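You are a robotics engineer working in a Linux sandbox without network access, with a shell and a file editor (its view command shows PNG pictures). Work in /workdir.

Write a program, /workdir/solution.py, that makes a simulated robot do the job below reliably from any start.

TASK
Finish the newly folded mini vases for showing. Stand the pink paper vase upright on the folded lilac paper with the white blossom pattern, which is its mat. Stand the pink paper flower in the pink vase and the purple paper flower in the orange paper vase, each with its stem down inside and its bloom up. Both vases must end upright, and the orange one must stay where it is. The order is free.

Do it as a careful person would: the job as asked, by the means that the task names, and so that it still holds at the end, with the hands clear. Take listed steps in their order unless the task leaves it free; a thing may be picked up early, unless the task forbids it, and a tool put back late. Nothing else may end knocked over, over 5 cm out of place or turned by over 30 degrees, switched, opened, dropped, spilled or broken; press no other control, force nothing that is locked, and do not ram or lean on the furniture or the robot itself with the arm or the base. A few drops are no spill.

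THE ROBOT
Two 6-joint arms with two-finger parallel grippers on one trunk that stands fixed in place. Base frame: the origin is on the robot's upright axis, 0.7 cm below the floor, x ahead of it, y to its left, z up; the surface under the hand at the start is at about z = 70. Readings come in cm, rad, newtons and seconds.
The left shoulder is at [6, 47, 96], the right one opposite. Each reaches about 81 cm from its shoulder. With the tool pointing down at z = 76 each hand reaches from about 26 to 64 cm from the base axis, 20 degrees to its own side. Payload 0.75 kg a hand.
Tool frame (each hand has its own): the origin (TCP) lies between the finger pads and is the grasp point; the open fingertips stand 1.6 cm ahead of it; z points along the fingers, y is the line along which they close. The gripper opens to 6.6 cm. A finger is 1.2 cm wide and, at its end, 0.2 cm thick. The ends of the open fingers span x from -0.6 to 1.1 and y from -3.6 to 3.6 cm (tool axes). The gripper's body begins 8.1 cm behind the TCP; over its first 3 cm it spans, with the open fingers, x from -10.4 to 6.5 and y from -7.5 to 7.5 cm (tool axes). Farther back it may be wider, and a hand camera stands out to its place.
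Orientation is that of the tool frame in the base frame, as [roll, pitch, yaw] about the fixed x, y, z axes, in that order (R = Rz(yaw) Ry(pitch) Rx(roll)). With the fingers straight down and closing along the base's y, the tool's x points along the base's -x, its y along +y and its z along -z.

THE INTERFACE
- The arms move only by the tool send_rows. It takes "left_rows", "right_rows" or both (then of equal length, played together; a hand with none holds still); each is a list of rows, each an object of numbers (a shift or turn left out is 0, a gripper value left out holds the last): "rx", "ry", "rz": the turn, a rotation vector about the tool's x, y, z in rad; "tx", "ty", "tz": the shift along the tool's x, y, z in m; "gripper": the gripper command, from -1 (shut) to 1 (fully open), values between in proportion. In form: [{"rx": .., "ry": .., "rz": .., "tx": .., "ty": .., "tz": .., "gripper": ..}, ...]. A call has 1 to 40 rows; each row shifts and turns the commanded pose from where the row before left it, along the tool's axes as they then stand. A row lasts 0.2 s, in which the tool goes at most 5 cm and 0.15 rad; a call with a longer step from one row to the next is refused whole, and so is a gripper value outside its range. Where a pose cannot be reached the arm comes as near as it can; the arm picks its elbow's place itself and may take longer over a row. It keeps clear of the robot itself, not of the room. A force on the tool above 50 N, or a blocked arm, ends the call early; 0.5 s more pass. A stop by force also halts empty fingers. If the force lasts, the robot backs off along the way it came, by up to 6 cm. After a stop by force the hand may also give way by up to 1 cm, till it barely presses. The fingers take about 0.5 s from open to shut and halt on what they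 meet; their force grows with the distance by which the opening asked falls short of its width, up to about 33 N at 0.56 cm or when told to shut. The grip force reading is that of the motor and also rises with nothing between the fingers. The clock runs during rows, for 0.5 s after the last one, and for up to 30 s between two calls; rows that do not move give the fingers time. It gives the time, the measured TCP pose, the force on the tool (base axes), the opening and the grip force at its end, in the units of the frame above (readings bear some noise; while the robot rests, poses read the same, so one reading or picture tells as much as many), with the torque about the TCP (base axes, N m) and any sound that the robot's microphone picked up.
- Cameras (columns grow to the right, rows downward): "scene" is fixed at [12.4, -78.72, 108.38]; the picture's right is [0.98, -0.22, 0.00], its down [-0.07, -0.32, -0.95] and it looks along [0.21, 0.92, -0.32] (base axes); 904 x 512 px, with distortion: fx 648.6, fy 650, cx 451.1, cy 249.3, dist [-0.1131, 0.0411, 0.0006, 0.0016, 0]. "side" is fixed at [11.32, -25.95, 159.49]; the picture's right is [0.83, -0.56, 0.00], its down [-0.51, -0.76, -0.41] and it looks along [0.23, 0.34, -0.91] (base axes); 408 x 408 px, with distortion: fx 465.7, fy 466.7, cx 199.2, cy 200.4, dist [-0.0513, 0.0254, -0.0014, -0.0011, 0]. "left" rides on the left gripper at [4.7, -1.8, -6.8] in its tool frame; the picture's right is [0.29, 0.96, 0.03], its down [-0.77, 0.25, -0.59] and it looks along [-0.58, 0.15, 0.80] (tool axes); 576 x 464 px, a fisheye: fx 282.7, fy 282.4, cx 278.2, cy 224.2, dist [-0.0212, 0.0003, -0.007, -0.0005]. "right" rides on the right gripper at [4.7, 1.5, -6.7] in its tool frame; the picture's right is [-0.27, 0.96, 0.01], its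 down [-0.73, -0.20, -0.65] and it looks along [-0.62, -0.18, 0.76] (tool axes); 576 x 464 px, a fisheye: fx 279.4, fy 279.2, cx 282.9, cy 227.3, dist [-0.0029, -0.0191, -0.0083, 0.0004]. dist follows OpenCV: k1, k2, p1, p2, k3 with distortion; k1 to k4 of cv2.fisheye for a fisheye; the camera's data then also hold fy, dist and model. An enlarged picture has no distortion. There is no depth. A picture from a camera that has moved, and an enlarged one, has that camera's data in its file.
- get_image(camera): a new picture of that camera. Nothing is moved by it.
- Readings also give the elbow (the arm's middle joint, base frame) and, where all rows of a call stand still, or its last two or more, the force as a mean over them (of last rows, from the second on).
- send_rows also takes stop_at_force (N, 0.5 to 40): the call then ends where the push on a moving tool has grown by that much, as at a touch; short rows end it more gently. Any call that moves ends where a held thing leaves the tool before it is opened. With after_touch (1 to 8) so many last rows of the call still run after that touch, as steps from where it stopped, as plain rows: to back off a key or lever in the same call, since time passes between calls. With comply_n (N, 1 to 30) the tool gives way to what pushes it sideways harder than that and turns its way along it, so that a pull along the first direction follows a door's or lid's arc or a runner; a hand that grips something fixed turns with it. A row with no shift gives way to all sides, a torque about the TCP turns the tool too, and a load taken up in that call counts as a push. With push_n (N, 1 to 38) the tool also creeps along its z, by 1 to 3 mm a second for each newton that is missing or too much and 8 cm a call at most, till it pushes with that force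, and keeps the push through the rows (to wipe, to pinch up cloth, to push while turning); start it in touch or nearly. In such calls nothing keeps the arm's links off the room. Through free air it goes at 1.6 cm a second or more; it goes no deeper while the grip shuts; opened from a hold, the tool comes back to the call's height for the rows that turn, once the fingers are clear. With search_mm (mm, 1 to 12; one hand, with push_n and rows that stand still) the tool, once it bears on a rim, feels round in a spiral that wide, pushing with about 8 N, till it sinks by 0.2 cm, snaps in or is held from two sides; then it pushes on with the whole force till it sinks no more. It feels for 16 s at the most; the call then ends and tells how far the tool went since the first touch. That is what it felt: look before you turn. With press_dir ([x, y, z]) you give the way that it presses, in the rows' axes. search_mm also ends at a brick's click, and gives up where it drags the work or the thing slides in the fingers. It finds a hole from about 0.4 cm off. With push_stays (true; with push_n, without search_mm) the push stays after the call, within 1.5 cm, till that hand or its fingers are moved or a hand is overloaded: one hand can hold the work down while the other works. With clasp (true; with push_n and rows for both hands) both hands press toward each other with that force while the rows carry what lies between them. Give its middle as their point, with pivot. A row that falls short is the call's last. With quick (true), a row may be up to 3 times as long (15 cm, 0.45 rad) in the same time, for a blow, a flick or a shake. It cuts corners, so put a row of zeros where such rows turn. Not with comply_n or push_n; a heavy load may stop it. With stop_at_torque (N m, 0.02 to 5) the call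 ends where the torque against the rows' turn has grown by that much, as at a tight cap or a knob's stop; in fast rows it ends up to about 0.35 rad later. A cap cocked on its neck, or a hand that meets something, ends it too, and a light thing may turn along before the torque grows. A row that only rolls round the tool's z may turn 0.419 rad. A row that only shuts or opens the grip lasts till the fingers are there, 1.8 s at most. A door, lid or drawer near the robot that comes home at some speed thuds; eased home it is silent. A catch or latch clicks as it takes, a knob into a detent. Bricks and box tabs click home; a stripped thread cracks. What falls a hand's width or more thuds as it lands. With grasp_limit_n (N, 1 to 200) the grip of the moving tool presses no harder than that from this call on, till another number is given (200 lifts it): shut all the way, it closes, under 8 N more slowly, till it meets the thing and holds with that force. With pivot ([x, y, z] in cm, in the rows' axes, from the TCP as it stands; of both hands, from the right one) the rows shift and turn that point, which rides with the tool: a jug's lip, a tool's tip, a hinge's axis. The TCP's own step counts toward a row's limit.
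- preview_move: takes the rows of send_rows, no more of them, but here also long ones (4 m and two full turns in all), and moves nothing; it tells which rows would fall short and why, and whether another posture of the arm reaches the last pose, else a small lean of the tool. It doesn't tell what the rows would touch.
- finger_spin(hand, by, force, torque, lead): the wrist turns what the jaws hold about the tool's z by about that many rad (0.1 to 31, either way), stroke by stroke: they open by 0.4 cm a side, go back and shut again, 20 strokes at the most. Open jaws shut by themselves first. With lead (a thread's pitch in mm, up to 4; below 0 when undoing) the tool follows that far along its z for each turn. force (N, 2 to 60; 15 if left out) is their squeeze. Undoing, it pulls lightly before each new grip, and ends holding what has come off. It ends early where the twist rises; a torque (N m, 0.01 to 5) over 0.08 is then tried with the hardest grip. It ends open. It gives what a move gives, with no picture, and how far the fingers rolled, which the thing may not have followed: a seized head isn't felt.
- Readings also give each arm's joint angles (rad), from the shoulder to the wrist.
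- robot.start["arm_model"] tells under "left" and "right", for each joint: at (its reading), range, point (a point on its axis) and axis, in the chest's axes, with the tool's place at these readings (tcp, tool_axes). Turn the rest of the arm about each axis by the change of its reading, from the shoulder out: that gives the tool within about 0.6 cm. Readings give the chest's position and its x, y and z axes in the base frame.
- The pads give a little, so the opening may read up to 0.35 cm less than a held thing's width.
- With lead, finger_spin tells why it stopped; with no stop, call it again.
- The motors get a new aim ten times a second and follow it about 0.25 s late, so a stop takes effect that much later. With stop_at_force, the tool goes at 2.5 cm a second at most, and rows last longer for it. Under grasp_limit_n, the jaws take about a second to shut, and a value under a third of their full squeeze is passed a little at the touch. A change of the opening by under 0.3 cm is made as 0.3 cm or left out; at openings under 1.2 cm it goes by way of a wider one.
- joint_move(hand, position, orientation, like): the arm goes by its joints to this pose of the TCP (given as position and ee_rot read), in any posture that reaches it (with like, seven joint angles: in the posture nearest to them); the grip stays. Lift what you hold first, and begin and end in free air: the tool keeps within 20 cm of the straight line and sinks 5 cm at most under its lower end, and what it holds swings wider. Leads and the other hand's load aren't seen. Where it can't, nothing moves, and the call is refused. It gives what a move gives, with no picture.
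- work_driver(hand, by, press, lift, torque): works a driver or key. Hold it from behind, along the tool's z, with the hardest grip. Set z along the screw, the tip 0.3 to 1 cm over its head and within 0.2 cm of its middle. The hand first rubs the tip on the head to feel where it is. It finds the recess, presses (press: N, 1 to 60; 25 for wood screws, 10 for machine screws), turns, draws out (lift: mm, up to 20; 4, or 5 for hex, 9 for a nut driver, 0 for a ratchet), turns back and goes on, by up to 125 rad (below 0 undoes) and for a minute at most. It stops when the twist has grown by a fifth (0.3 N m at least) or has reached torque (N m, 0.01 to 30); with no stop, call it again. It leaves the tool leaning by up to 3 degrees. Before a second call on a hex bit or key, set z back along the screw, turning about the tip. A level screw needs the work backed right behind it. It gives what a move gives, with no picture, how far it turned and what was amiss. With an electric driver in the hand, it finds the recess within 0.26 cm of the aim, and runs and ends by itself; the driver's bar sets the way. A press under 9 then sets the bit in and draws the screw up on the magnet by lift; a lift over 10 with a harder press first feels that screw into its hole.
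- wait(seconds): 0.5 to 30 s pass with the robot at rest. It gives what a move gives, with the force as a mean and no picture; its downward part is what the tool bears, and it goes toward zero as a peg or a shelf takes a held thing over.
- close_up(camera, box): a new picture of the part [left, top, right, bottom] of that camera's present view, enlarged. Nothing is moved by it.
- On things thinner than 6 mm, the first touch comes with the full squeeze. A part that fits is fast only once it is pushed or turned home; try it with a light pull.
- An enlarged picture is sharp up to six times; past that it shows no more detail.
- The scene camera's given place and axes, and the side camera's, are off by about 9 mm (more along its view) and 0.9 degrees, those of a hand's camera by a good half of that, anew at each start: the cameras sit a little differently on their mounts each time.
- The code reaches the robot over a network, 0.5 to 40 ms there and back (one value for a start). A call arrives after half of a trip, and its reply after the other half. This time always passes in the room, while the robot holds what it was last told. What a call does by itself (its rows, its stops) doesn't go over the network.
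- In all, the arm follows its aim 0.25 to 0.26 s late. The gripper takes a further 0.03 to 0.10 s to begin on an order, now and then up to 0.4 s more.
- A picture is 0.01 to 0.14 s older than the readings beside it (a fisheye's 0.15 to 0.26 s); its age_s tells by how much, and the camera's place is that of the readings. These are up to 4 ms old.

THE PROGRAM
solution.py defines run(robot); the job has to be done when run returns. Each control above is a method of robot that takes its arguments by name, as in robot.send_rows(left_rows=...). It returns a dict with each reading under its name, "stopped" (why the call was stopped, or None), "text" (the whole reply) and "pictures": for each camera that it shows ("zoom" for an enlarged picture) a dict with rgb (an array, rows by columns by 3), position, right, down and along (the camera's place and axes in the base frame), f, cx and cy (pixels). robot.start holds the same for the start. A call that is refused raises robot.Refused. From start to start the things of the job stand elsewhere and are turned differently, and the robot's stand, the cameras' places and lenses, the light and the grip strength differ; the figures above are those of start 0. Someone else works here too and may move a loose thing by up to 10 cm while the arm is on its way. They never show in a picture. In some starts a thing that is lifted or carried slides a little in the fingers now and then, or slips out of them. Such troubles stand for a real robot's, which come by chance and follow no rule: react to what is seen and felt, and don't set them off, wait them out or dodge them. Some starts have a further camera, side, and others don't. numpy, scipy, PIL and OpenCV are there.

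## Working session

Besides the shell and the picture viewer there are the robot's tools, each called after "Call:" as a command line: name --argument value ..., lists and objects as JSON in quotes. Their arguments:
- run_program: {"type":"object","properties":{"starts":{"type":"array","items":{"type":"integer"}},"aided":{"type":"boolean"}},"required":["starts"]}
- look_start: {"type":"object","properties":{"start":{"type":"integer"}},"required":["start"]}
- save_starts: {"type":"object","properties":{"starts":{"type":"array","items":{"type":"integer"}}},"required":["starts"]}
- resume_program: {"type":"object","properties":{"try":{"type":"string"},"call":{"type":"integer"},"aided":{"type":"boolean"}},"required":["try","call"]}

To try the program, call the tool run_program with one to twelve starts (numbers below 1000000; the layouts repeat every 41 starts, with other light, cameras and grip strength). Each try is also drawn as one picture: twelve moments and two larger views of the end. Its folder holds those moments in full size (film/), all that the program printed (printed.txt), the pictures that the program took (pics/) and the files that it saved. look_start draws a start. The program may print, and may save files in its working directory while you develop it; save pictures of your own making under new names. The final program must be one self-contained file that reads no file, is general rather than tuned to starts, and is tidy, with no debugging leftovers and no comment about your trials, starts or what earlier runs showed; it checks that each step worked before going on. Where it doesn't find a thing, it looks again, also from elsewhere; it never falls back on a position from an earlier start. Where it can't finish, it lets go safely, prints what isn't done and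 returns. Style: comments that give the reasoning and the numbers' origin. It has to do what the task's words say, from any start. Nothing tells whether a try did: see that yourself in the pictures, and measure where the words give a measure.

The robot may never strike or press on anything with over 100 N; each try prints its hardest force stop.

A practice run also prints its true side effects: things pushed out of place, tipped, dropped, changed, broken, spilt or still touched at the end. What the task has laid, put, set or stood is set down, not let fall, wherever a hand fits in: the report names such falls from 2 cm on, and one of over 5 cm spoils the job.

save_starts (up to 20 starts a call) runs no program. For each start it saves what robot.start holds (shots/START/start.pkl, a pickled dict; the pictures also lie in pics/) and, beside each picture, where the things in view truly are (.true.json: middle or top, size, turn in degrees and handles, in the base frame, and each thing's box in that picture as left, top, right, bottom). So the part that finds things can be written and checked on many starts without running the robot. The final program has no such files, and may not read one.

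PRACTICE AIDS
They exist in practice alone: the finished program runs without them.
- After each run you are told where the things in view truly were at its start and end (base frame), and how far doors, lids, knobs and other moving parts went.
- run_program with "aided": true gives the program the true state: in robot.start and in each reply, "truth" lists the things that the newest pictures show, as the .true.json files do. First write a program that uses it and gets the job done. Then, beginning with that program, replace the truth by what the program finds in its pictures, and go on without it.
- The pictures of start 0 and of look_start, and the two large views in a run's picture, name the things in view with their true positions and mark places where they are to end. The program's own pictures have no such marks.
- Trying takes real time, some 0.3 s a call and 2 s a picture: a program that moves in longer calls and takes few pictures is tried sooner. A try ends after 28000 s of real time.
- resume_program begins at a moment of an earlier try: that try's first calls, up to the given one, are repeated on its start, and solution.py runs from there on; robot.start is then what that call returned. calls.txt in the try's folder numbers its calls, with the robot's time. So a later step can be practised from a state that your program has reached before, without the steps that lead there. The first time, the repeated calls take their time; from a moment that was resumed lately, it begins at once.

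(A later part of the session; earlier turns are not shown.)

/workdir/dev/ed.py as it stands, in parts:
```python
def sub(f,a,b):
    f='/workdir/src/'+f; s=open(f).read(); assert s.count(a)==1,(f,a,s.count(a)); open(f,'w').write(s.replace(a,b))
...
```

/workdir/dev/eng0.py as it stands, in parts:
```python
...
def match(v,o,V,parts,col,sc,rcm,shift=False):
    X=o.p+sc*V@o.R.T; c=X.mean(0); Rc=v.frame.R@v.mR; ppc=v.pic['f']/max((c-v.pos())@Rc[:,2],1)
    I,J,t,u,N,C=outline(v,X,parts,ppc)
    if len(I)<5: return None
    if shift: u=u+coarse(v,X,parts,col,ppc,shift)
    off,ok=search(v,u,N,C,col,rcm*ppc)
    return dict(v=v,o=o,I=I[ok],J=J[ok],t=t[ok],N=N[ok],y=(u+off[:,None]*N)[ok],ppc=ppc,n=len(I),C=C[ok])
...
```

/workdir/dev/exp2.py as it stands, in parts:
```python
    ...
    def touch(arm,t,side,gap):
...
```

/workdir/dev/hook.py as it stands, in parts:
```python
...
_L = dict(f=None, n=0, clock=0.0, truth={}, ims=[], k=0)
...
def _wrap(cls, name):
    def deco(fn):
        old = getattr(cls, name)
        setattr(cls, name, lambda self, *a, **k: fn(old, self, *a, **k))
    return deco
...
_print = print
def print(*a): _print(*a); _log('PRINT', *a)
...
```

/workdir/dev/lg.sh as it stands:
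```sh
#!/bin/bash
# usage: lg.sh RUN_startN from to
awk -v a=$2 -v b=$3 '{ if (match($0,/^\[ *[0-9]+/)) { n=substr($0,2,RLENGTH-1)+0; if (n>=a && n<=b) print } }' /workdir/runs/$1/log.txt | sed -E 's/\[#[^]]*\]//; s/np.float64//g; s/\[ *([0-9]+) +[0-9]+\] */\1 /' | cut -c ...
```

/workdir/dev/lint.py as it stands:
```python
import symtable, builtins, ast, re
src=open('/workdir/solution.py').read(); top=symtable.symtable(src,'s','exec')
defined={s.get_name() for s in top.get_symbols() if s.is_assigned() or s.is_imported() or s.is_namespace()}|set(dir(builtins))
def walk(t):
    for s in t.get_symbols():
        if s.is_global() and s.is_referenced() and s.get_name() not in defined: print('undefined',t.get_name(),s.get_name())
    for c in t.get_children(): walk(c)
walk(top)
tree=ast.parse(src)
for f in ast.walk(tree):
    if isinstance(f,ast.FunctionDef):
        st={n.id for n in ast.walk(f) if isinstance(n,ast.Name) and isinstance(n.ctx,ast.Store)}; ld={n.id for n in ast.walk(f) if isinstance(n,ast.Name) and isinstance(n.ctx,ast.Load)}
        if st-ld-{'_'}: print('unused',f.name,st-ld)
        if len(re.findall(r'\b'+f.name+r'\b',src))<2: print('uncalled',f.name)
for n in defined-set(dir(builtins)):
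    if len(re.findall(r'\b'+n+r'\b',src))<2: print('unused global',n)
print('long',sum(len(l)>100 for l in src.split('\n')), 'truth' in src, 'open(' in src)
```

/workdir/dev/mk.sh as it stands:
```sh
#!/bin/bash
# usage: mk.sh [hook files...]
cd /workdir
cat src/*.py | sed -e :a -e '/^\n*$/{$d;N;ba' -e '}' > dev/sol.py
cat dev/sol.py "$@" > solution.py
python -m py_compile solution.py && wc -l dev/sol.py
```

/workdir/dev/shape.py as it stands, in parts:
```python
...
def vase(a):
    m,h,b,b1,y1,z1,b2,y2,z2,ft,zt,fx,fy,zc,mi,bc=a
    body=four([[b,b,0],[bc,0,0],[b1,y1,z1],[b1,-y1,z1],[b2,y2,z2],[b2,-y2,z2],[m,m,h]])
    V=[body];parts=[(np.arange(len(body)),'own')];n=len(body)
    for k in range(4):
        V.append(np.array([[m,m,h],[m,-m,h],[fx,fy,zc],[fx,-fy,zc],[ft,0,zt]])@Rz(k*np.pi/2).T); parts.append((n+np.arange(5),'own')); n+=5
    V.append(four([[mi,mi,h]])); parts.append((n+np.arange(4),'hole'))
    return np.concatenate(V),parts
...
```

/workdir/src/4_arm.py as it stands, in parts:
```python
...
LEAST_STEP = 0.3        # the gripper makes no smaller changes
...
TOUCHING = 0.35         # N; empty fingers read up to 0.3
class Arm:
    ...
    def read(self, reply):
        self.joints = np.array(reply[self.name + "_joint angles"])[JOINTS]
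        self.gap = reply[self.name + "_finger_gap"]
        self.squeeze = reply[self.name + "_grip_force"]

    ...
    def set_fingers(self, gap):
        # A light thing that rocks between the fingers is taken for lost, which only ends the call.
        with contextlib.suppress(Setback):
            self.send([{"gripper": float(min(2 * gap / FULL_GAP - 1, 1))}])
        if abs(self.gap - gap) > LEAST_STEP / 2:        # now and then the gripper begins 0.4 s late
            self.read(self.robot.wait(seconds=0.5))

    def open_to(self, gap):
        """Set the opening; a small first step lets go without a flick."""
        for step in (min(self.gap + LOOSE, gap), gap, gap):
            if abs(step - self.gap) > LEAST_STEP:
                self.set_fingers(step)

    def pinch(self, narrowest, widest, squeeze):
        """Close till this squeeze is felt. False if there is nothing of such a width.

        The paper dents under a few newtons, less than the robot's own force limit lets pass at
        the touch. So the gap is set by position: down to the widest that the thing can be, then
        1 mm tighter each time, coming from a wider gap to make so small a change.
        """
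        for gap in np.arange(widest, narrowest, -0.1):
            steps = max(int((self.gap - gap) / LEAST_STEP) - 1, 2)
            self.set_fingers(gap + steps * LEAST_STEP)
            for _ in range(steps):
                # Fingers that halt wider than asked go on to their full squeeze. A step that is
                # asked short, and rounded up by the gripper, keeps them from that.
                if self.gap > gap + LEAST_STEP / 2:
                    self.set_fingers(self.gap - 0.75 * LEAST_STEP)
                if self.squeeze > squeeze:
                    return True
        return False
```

```bash
cd /workdir; dev/lg.sh 053_start210 22 75 170 | grep -v "note .*flower"; grep -v "close_up\|get_image" runs/053_start210/calls.txt | sed -n 7,36p | awk '{printf "%s:%.1f%s ", $1, $2-p, ($4=="wait"?"w":""); p=$2}'; ls runs/053_start210/pics | tail -70 | grep png | tr '\n' ' '
sed -i "s/' '.join(_L\['fg'\]\[-4:\]), r, f\"d/' '.join(_L['fg'][-_L.get('nfg', 4):]), r, f\"d/" dev/hook.py
cat > dev/pinchonly.py <<'EOF'

_L['nfg'] = 40
class _Quit(BaseException): pass
@_wrap(Arm, 'pinch')
def _(old, self, *w):
    r = old(self, *w); _print(round(self.estimate.scale, 3), ' '.join(_L['fg'])); raise _Quit
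_run2 = run
def run(robot):
    try: _run2(robot)
    except _Quit: pass
EOF
dev/mk.sh dev/hook.py dev/pinchonly.py
```

```text
26 mat True ([52.6, -6.4, 70.4], (13.4), ('TRUE off', [-0.7, 0.2, 0.8]))
26 table 70.24 scale 0.891 clutter 1503
26 MOVE the pink vase right OnMat cost 0.4 z [-0.45, 0.45, -0.77] x [-0.54, 0.54, 0.64] 0.7s
27 travel right [35.7, -17.8, 78.8] off [-0.03, 0.18, 0.06] q [0.48, 0.66, 1.73, 0.7, 1.13, 0.76]
28 fingers #28:1.00/1.00 [(0.3)]
33 note pink vase True  err scene:0.8 right:0.7 left:1.4 side:0.8 of 4 at [34.4, -16.1, 72.3] tilt 0 TRUE off [-0.2, 0.0, 0.4] tilt 0
35 settle 2 calls; off [0.04, 0.03, 0.11] F [-8.1, -5.2, 6.5]
39 note pink vase True  err right:0.9 left:1.1 side:0.8 of 3 at [34.5, -16.1, 72.3] tilt 0 TRUE off [-0.1, 0.0, 0.4] tilt 0
40 settle 1 calls; off [0.08, -0.03, 0.06] F [-6.8, -5.5, 7.3]
44 note pink vase True  err scene:0.3 right:0.8 left:1.1 side:0.6 of 4 at [34.6, -16.1, 72.3] tilt 0 TRUE off [-0.0, 0.0, 0.4] tilt 0
46 settle 2 calls; off [-0.04, 0.02, 0.08] F [-10.0, -5.1, 6.9]
61 STOPPED stopped in row 1 (right hand): the held thing left the tool; the commanded pose is now the measured one | clock: 62.3
70 STOPPED stopped in row 1 (right hand): the held thing left the tool; the commanded pose is now the measured one | clock: 70.1
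70 pinch 4.08:0.1 3.78:0.5 3.99:0.1 3.69:1.0 True d -0.04 low 0.76
75 note pink vase held True  err scene:5.3 right:3.5 left:3.6 of 4 at [34.5, -16.3, 74.5] tilt 1 TRUE off [-0.1, -0.2, 0.3] tilt 0 tip [-0.96, 1.21, 1.2] z [-0.45, 0.47, 
40:43.6 45:1.8 46:1.5 47:0.9 48:1.2 49:1.2 50:1.2 51:1.2 52:1.2 53:0.9 54:1.2 55:1.2 56:0.9 57:0.8 58:0.7 59:0.7 60:0.7 61:1.4 62:0.9 63:0.7 64:0.7 65:0.7 66:0.7 67:0.7 68:0.7 69:1.2 70:1.5 71:1.9 76:9.4 77:5.7 047_zoom.png 048_zoom.png 049_zoom.png 082_zoom.png 083_zoom.png 084_zoom.png 085_zoom.png 091_zoom.png 092_zoom.png 093_zoom.png 094_zoom.png 095_scene.png 096_right.png 097_left.png 098_side.png 111_scene.png 112_right.png 113_left.png 114_side.png 115_zoom.png 116_zoom.png 117_zoom.png 118_zoom.png 119_zoom.png 120_zoom.png 121_zoom.png 122_zoom.png 123_zoom.png 124_zoom.png 125_zoom.png 126_zoom.png 127_zoom.png 128_zoom.png 129_zoom.png 130_zoom.png 1628 dev/sol.py
```

Call:
run_program --starts '[210]' --aided true

```text
start 210: the program ran to its end; ended at 70 s after 67 calls; force stops 0; side effects: pink vase is still touched; pink vase lies mostly off the cloth; picture: runs/054_start210/film.png
truly, at the start (base frame, cm): pink paper vase middle [34.6, -16.1, 71.9], turned 86.0 degrees; lilac blossom paper middle [53.3, -6.6, 69.6], its own corners [[57.2, 0.0, 69.5], [56.2, -13.8, 69.5], [56.1, -13.8, 69.5], [57.1, 0.0, 69.5]], 51% lying open; purple paper flower middle [34.2, 12.3, 70.0], turned -153.0 degrees; orange paper vase top [56.9, 12.0, 69.6], turned 93.0 degrees; pink paper flower middle [58.0, -16.0, 70.0], turned -173.0 degrees; pink paper vase top [34.6, -16.1, 69.6], turned 86.0 degrees; bone folder middle [45.1, -29.8, 69.7], turned 34.0 degrees; orange paper vase middle [56.9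, 12.0, 71.9], turned 93.0 degrees; eraser middle [49.7, -36.2, 70.0], turned -101.0 degrees; cotton swab middle [60.9, 7.5, 73.2], turned -141.0 degrees; cotton swab middle [61.1, 6.7, 73.2], turned -50.0 degrees; cotton swab middle [61.4, 6.3, 73.6], turned -25.0 degrees; cotton swab middle [61.3, 6.7, 73.2], turned -94.0 degrees; cotton swab middle [61.7, 7.0, 73.2], turned -107.0 degrees; cotton swab middle [61.7, 6.4, 73.1], turned -133.0 degrees; cotton swab middle [62.0, 7.0, 72.9], turned -93.0 degrees
truly, at the end (base frame, cm): pink paper vase middle [34.6, -16.1, 71.9], turned 86.0 degrees; lilac blossom paper middle [53.3, -6.6, 69.6], its own corners [[57.2, 0.0, 69.5], [56.2, -13.8, 69.5], [56.1, -13.8, 69.5], [57.1, 0.0, 69.5]], 51% lying open; purple paper flower middle [34.2, 12.3, 70.0], turned -153.0 degrees; orange paper vase top [56.9, 12.0, 69.6], turned 93.0 degrees; pink paper flower middle [58.0, -16.0, 70.0], turned -173.0 degrees; pink paper vase top [34.6, -16.1, 69.6], turned 86.0 degrees; bone folder middle [45.1, -29.8, 69.7], turned 34.0 degrees; eraser middle [49.7, -36.2, 70.0], turned -101.0 degrees; yellow paper cube figure middle [63.7, -23.4, 70.7], turned -44.0 degrees; red paper cube figure middle [67.5, -18.5, 70.5], turned -105.0 degrees; wooden plaque middle [45.4, -47.6, 69.7], turned -71.0 degrees; cotton swab middle [61.7, 6.4, 73.1], turned -133.0 degrees; red paper vase middle [61.8, 6.9, 71.6], turned -84.0 degrees; cotton swab middle [61.7, 7.0, 73.2], turned -107.0 degrees; cotton swab middle [62.1, 6.7, 72.9], turned -67.0 degrees; orange paper vase middle [56.9, 12.0, 71.9], turned 93.0 degrees
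0.902 5.99:0.1 5.66:0.1 5.33:0.0 4.98:0.1 4.66:0.0 4.34:0.0 4.54:0.1 4.21:0.2 4.42:0.0 4.13:0.2 4.36:0.0 4.03:1.0
```

```bash
cd /workdir && python - <<'EOF'
import glob,re,collections
for kind in ('vase','flower'):
    out=collections.Counter(); odd=[]
    for f in sorted(sum((glob.glob(f'runs/0{r}_start*/log.txt') for r in (36,39,40,43,44,45,46,53)),[])):
        S=[];k=None
        for l in open(f):
            m=re.match(r'\[ *(\d+)',l)
            if not m: continue
            n=int(m[1])
            if 'MOVE' in l: k='vase' if 'pink vase' in l else 'flower'
            if 'settle' in l: S=[]
            if 'held thing left' in l: S.append(n)
            if ' pinch ' in l and k==kind:
                key=tuple(s-n for s in S); out[key]+=1
                if S: odd.append((f[5:-8].replace('_start',':'),key,' '.join(l.split('pinch ')[1].split()[1:4:2])))
    print(kind,dict(out)); print(odd[:40])
EOF
cat > dev/exp14.py <<'EOF'
def run(robot):
    s = robot.start; out = [f"{s['right_finger_gap']}:{s['right_grip_force']}"]
    for _ in range(10):
        r = robot.wait(seconds=0.5); out.append(f"w{r['right_finger_gap']}:{r['right_grip_force']}")
    print(' '.join(out))
EOF
cp dev/exp14.py solution.py
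```

```text
vase {(0,): 37, (): 36, (-2,): 3, (-3,): 1, (-6, -3): 1, (-3, 0): 5, (-12, -9, -6): 1, (-9, 0): 1}
[('036:11', (0,), '4.18:0.1 4.00:1.4'), ('036:16', (-2,), '4.23:0.0 4.09:1.1'), ('036:17', (0,), '3.95:0.0 3.88:1.3'), ('036:21', (0,), '4.10:0.6 3.95:2.3'), ('036:4', (0,), '4.11:0.7 4.06:1.7'), ('036:6', (0,), '3.97:0.9 3.92:1.6'), ('036:8', (0,), '3.96:0.7 3.83:2.3'), ('039:19', (-3,), '4.08:0.9 3.97:1.9'), ('039:20', (0,), '4.00:0.1 3.83:1.9'), ('039:23', (0,), '4.01:0.9 3.94:1.2'), ('039:24', (0,), '4.02:0.1 3.96:1.4'), ('039:25', (0,), '4.12:0.1 4.07:1.4'), ('039:26', (-6, -3), '3.96:0.6 3.86:2.2'), ('039:27', (0,), '4.17:0.8 4.03:2.5'), ('039:28', (0,), '3.65:0.6 3.55:2.3'), ('039:29', (-2,), '4.21:0.1 4.09:1.0'), ('040:31', (0,), '4.17:0.3 4.02:1.2'), ('040:32', (0,), '3.95:0.1 3.91:1.4'), ('040:33', (-3, 0), '4.00:0.5 3.90:1.8'), ('040:37', (0,), '3.95:0.8 3.87:1.3'), ('040:65', (0,), '4.06:0.7 3.92:1.8'), ('043:65', (-3, 0), '4.06:0.6 3.94:1.5'), ('043:85', (0,), '4.09:0.8 3.96:1.0'), ('043:87', (0,), '4.03:0.7 3.84:3.2'), ('043:91', (0,), '4.06:0.5 3.89:1.8'), ('043:92', (0,), '4.07:0.9 3.96:1.2'), ('043:94', (0,), '4.12:0.8 4.06:1.3'), ('043:95', (0,), '3.95:0.6 3.88:1.6'), ('044:1', (-3, 0), '3.96:0.9 3.89:1.6'), ('044:1', (0,), '4.04:0.9 3.97:1.4'), ('044:11', (0,), '4.08:0.0 3.89:1.0'), ('044:18', (-3, 0), '3.79:0.5 3.73:1.2'), ('044:18', (-12, -9, -6), '3.68:0.0 3.61:0.7'), ('045:135', (0,), '4.11:0.6 4.03:1.2'), ('045:140', (0,), '4.00:0.7 3.86:2.4'), ('045:143', (0,), '4.05:0.5 4.01:1.1'), ('045:144', (0,), '4.18:0.4 4.12:1.1'), ('045:148', (0,), '4.12:0.2 4.10:1.3'), ('045:154', (0,), '4.16:0.1 4.00:1.0'), ('046:135', (0,), '3.92:0.4 3.86:1.1')]
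flower {(): 153, (0,): 3, (-6,): 1}
[('036:17', (0,), '1.60:0.3 1.57:2.4'), ('036:17', (0,), '1.61:0.6 1.57:2.3'), ('039:20', (-6,), '1.27:0.3 1.23:1.2'), ('040:38', (0,), '1.59:0.6 1.56:2.7')]
```

Call:
resume_program --try "053_start210" --call 61

```text
start 210: the program ran to its end; ended at 72 s after 10 calls; force stops 0; side effects: pink vase broken; the hand isn't clear of pink vase; pink vase lies mostly off the cloth; picture: runs/055_start210/film.png
truly, at the start (base frame, cm): pink paper vase middle [34.6, -16.1, 71.9], turned 86.0 degrees; lilac blossom paper middle [53.3, -6.6, 69.6], its own corners [[57.2, 0.0, 69.5], [56.2, -13.8, 69.5], [56.1, -13.8, 69.5], [57.1, 0.0, 69.5]], 51% lying open; purple paper flower middle [34.2, 12.3, 70.0], turned -153.0 degrees; orange paper vase top [56.9, 12.0, 69.6], turned 93.0 degrees; pink paper flower middle [58.0, -16.0, 70.0], turned -173.0 degrees; pink paper vase top [34.6, -16.1, 69.6], turned 86.0 degrees; bone folder middle [45.1, -29.8, 69.7], turned 34.0 degrees; orange paper vase middle [56.9, 12.0, 71.9], turned 93.0 degrees; eraser middle [49.7, -36.2, 70.0], turned -101.0 degrees; cotton swab middle [60.9, 7.5, 73.2], turned -141.0 degrees; cotton swab middle [61.1, 6.7, 73.2], turned -50.0 degrees; cotton swab middle [61.4, 6.3, 73.6], turned -25.0 degrees; cotton swab middle [61.3, 6.7, 73.2], turned -94.0 degrees; cotton swab middle [61.7, 7.0, 73.2], turned -107.0 degrees; cotton swab middle [61.7, 6.4, 73.1], turned -133.0 degrees; cotton swab middle [62.0, 7.0, 72.9], turned -93.0 degrees
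truly, at the end (base frame, cm): pink paper vase middle [34.6, -16.0, 71.9], turned 87.0 degrees; lilac blossom paper middle [53.3, -6.6, 69.6], its own corners [[57.2, 0.0, 69.5], [56.2, -13.8, 69.5], [56.1, -13.8, 69.5], [57.1, 0.0, 69.5]], 51% lying open; purple paper flower middle [34.2, 12.3, 70.0], turned -153.0 degrees; orange paper vase top [56.9, 12.0, 69.6], turned 93.0 degrees; pink paper flower middle [58.0, -16.0, 70.0], turned -173.0 degrees; pink paper vase top [34.6, -16.0, 69.6], turned 87.0 degrees; bone folder middle [45.1, -29.8, 69.7], turned 34.0 degrees; eraser middle [49.7, -36.2, 70.0], turned -101.0 degrees; yellow paper cube figure middle [63.7, -23.4, 70.7], turned -44.0 degrees; red paper cube figure middle [67.5, -18.5, 70.5], turned -105.0 degrees; wooden plaque middle [45.4, -47.6, 69.7], turned -71.0 degrees; cotton swab middle [61.7, 7.0, 73.2], turned -107.0 degrees; red paper vase middle [61.8, 6.9, 71.6], turned -84.0 degrees; cotton swab middle [62.1, 6.7, 72.9], turned -67.0 degrees; orange paper vase middle [56.9, 12.0, 71.9], turned 93.0 degrees; cotton swab middle [62.0, 7.0, 72.9], turned -93.0 degrees
3.57:0.1 w3.57:0.1 w3.57:0.0 w3.57:0.1 w3.57:0.1 w3.57:0.2 w3.57:0.0 w3.57:0.0 w3.57:0.1 w3.57:0.0 w3.57:0.1
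```

```bash
cd /workdir && PYTHONPATH=dev python - <<'EOF'
from ed import *
s=open('src/4_arm.py').read(); i=s.index('        the touch. So the gap is set by position')
open('src/4_arm.py','w').write(s[:i]+'''        the touch. So the gap is set by position: down to the widest that the thing can be, then
        1 mm tighter each round, coming from a wider gap to make so small a change.
        """
        gap = widest
        for _ in range(20):
            steps = max(int((self.gap - gap) / LEAST_STEP) - 1, 2)
            self.set_fingers(gap + steps * LEAST_STEP)
            for _ in range(steps):
                # Fingers that halt wider than asked go on to their full squeeze. A step that is
                # asked short, and rounded up by the gripper, keeps them from that.
                if self.gap > gap + 0.75 * LEAST_STEP:
                    self.set_fingers(self.gap - 0.75 * LEAST_STEP)
                if self.squeeze > squeeze:
                    return True
            # The gripper moves by whole millimetres from where it is. Counted from anywhere else,
            # a round would now and then tighten by two, which can crush a vase.
            gap = self.gap - 0.1
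            if gap < narrowest:
                break
        return False


''')
EOF
cat > dev/exp15.py <<'EOF'

def run(robot):
    class A(Arm):
        def __init__(s): s.robot, s.name = robot, 'right'; s.read(robot.start)
        def send(s, rows):
            r = robot.send_rows(right_rows=rows); s.read(r); log.append((s.gap, s.squeeze, 'S' if r['stopped'] else ''))
    a = A()
    for w in np.linspace(3.8, 4.0, 10):
        log = []; ok = a.pinch(2.9, w, 0.55)
        print(ok, ' '.join(f"{g}:{f}{s}" for (g, f, s), nxt in zip(log, log[1:] + [(9,)]) if nxt[0] > g or s))
        a.open_to(5.87)
EOF
dev/mk.sh dev/exp15.py
```

```text
1634 dev/sol.py
```

Call:
resume_program --try "053_start210" --call 46

```text
start 210: the program ran to its end; ended at 194 s after 140 calls; force stops 0; side effects: the hand isn't clear of pink vase; pink vase lies mostly off the cloth; picture: runs/056_start210/film.png
truly, at the start (base frame, cm): pink paper vase middle [34.6, -16.1, 71.9], turned 86.0 degrees; lilac blossom paper middle [53.3, -6.6, 69.6], its own corners [[57.2, 0.0, 69.5], [56.2, -13.8, 69.5], [56.1, -13.8, 69.5], [57.1, 0.0, 69.5]], 51% lying open; purple paper flower middle [34.2, 12.3, 70.0], turned -153.0 degrees; orange paper vase top [56.9, 12.0, 69.6], turned 93.0 degrees; pink paper flower middle [58.0, -16.0, 70.0], turned -173.0 degrees; pink paper vase top [34.6, -16.1, 69.6], turned 86.0 degrees; bone folder middle [45.1, -29.8, 69.7], turned 34.0 degrees; orange paper vase middle [56.9, 12.0, 71.9], turned 93.0 degrees; eraser middle [49.7, -36.2, 70.0], turned -101.0 degrees; cotton swab middle [60.9, 7.5, 73.2], turned -141.0 degrees; cotton swab middle [61.1, 6.7, 73.2], turned -50.0 degrees; cotton swab middle [61.4, 6.3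, 73.6], turned -25.0 degrees; cotton swab middle [61.3, 6.7, 73.2], turned -94.0 degrees; cotton swab middle [61.7, 7.0, 73.2], turned -107.0 degrees; cotton swab middle [61.7, 6.4, 73.1], turned -133.0 degrees; cotton swab middle [62.0, 7.0, 72.9], turned -93.0 degrees
truly, at the end (base frame, cm): pink paper vase middle [34.4, -16.0, 71.9], turned 87.0 degrees; lilac blossom paper middle [53.3, -6.6, 69.6], its own corners [[57.2, 0.0, 69.5], [56.2, -13.8, 69.5], [56.1, -13.8, 69.5], [57.1, 0.0, 69.5]], 51% lying open; purple paper flower middle [34.2, 12.3, 70.0], turned -153.0 degrees; orange paper vase top [56.9, 12.0, 69.6], turned 93.0 degrees; pink paper flower middle [58.0, -16.0, 70.0], turned -173.0 degrees; pink paper vase top [34.4, -16.0, 69.6], turned 87.0 degrees; bone folder middle [45.1, -29.8, 69.7], turned 34.0 degrees; eraser middle [49.7, -36.2, 70.0], turned -101.0 degrees; yellow paper cube figure middle [63.7, -23.4, 70.7], turned -44.0 degrees; red paper cube figure middle [67.5, -18.5, 70.5], turned -105.0 degrees; wooden plaque middle [45.4, -47.6, 69.7], turned -71.0 degrees; cotton swab middle [61.7, 7.0, 73.2], turned -107.0 degrees; red paper vase middle [61.8, 6.9, 71.6], turned -84.0 degrees; cotton swab middle [62.1, 6.7, 72.9], turned -67.0 degrees; orange paper vase middle [56.9, 12.0, 71.9], turned 93.0 degrees; cotton swab middle [62.0, 7.0, 72.9], turned -93.0 degrees
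True 3.8:0.6
True 3.82:1.1
True 3.84:0.3 3.76:0.8
True 3.86:0.1 3.78:0.5 3.7:0.5 3.63:1.5S
True 3.86:0.4 3.78:0.7
True 3.89:0.2 3.8:0.5 3.74:0.4S 3.67:1.4S
True 3.97:0.1 3.86:0.4 3.78:0.2 3.72:1.0S
True 3.93:0.0 3.84:0.2 3.76:0.5 3.7:0.9S
True 3.99:0.1 3.91:0.1 3.8:0.6
True 4.01:0.0 3.91:0.1 3.82:0.5 3.76:0.4 3.7:1.0S
```

Call:
resume_program --try "047_start210" --call 45

```text
start 210: the program ran to its end; ended at 168 s after 134 calls; force stops 0; side effects: the hand isn't clear of pink vase; pink vase lies mostly off the cloth; picture: runs/057_start210/film.png
truly, at the start (base frame, cm): pink paper vase middle [34.6, -16.1, 71.9], turned 86.0 degrees; lilac blossom paper middle [53.3, -6.6, 69.6], its own corners [[57.2, 0.0, 69.5], [56.2, -13.8, 69.5], [56.1, -13.8, 69.5], [57.1, 0.0, 69.5]], 51% lying open; purple paper flower middle [34.2, 12.3, 70.0], turned -153.0 degrees; orange paper vase top [56.9, 12.0, 69.6], turned 93.0 degrees; pink paper flower middle [58.0, -16.0, 70.0], turned -173.0 degrees; pink paper vase top [34.6, -16.1, 69.6], turned 86.0 degrees; bone folder middle [45.1, -29.8, 69.7], turned 34.0 degrees; orange paper vase middle [56.9, 12.0, 71.9], turned 93.0 degrees; eraser middle [49.7, -36.2, 70.0], turned -101.0 degrees; cotton swab middle [60.9, 7.5, 73.2], turned -141.0 degrees; cotton swab middle [61.1, 6.7, 73.2], turned -50.0 degrees; cotton swab middle [61.4, 6.3, 73.6], turned -25.0 degrees; cotton swab middle [61.3, 6.7, 73.2], turned -94.0 degrees; cotton swab middle [61.7, 7.0, 73.2], turned -107.0 degrees; cotton swab middle [61.7, 6.4, 73.1], turned -133.0 degrees; cotton swab middle [62.0, 7.0, 72.9], turned -93.0 degrees
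truly, at the end (base frame, cm): pink paper vase middle [34.7, -16.0, 71.9], turned 87.0 degrees; lilac blossom paper middle [53.3, -6.6, 69.6], its own corners [[57.2, 0.0, 69.5], [56.2, -13.8, 69.5], [56.1, -13.8, 69.5], [57.1, 0.0, 69.5]], 51% lying open; purple paper flower middle [34.2, 12.3, 70.0], turned -153.0 degrees; orange paper vase top [56.9, 12.0, 69.6], turned 93.0 degrees; pink paper flower middle [58.0, -16.0, 70.0], turned -173.0 degrees; pink paper vase top [34.7, -16.0, 69.6], turned 87.0 degrees; bone folder middle [45.1, -29.8, 69.7], turned 34.0 degrees; eraser middle [49.7, -36.2, 70.0], turned -101.0 degrees; yellow paper cube figure middle [63.7, -23.4, 70.7], turned -44.0 degrees; red paper cube figure middle [67.5, -18.5, 70.5], turned -105.0 degrees; wooden plaque middle [45.4, -47.6, 69.7], turned -71.0 degrees; cotton swab middle [61.7, 7.0, 73.2], turned -107.0 degrees; red paper vase middle [61.8, 6.9, 71.6], turned -84.0 degrees; cotton swab middle [62.1, 6.7, 72.9], turned -67.0 degrees; orange paper vase middle [56.9, 12.0, 71.9], turned 93.0 degrees; cotton swab middle [62.0, 7.0, 72.9], turned -93.0 degrees
True 3.82:0.4 3.74:0.9
True 3.84:0.0 3.76:0.8
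True 3.86:0.0 3.78:0.7
True 3.89:0.1 3.8:0.6
True 3.91:0.0 3.82:0.5 3.74:0.7
True 3.95:0.1 3.84:0.1 3.76:0.7
True 3.97:0.1 3.86:0.1 3.78:0.7
True 3.99:0.0 3.89:0.0 3.8:0.5 3.72:1.0
True 4.01:0.1 3.93:0.2 3.82:0.6
True 4.03:0.1 3.93:0.1 3.84:0.3 3.76:0.7
```

```bash
cd /workdir && dev/mk.sh && python dev/lint.py
```

```text
1634 dev/sol.py
uncalled run
unused global run
long 0 False False
```

```bash
cd /workdir && PYTHONPATH=dev python - <<'EOF'
from ed import *
A='4_arm.py'
sub(A,'        gap = widest\n','        gap, touched = widest, False\n')
sub(A,'''            # The gripper moves by whole millimetres from where it is. Counted from anywhere else,
            # a round would now and then tighten by two, which can crush a vase.
            gap = self.gap - 0.1
''','''            if touched and self.squeeze > TOUCHING:     # it gives way instead of pushing back
                return True
            # The gripper moves by whole millimetres from where it is. Counted from anywhere else,
            # a round would now and then tighten by two, which can crush a vase.
            gap, touched = self.gap - 0.1, self.squeeze > TOUCHING
''')
EOF
dev/mk.sh && python dev/lint.py && cp -r src src_058
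```

```text
1636 dev/sol.py
uncalled run
unused global run
long 0 False False
```

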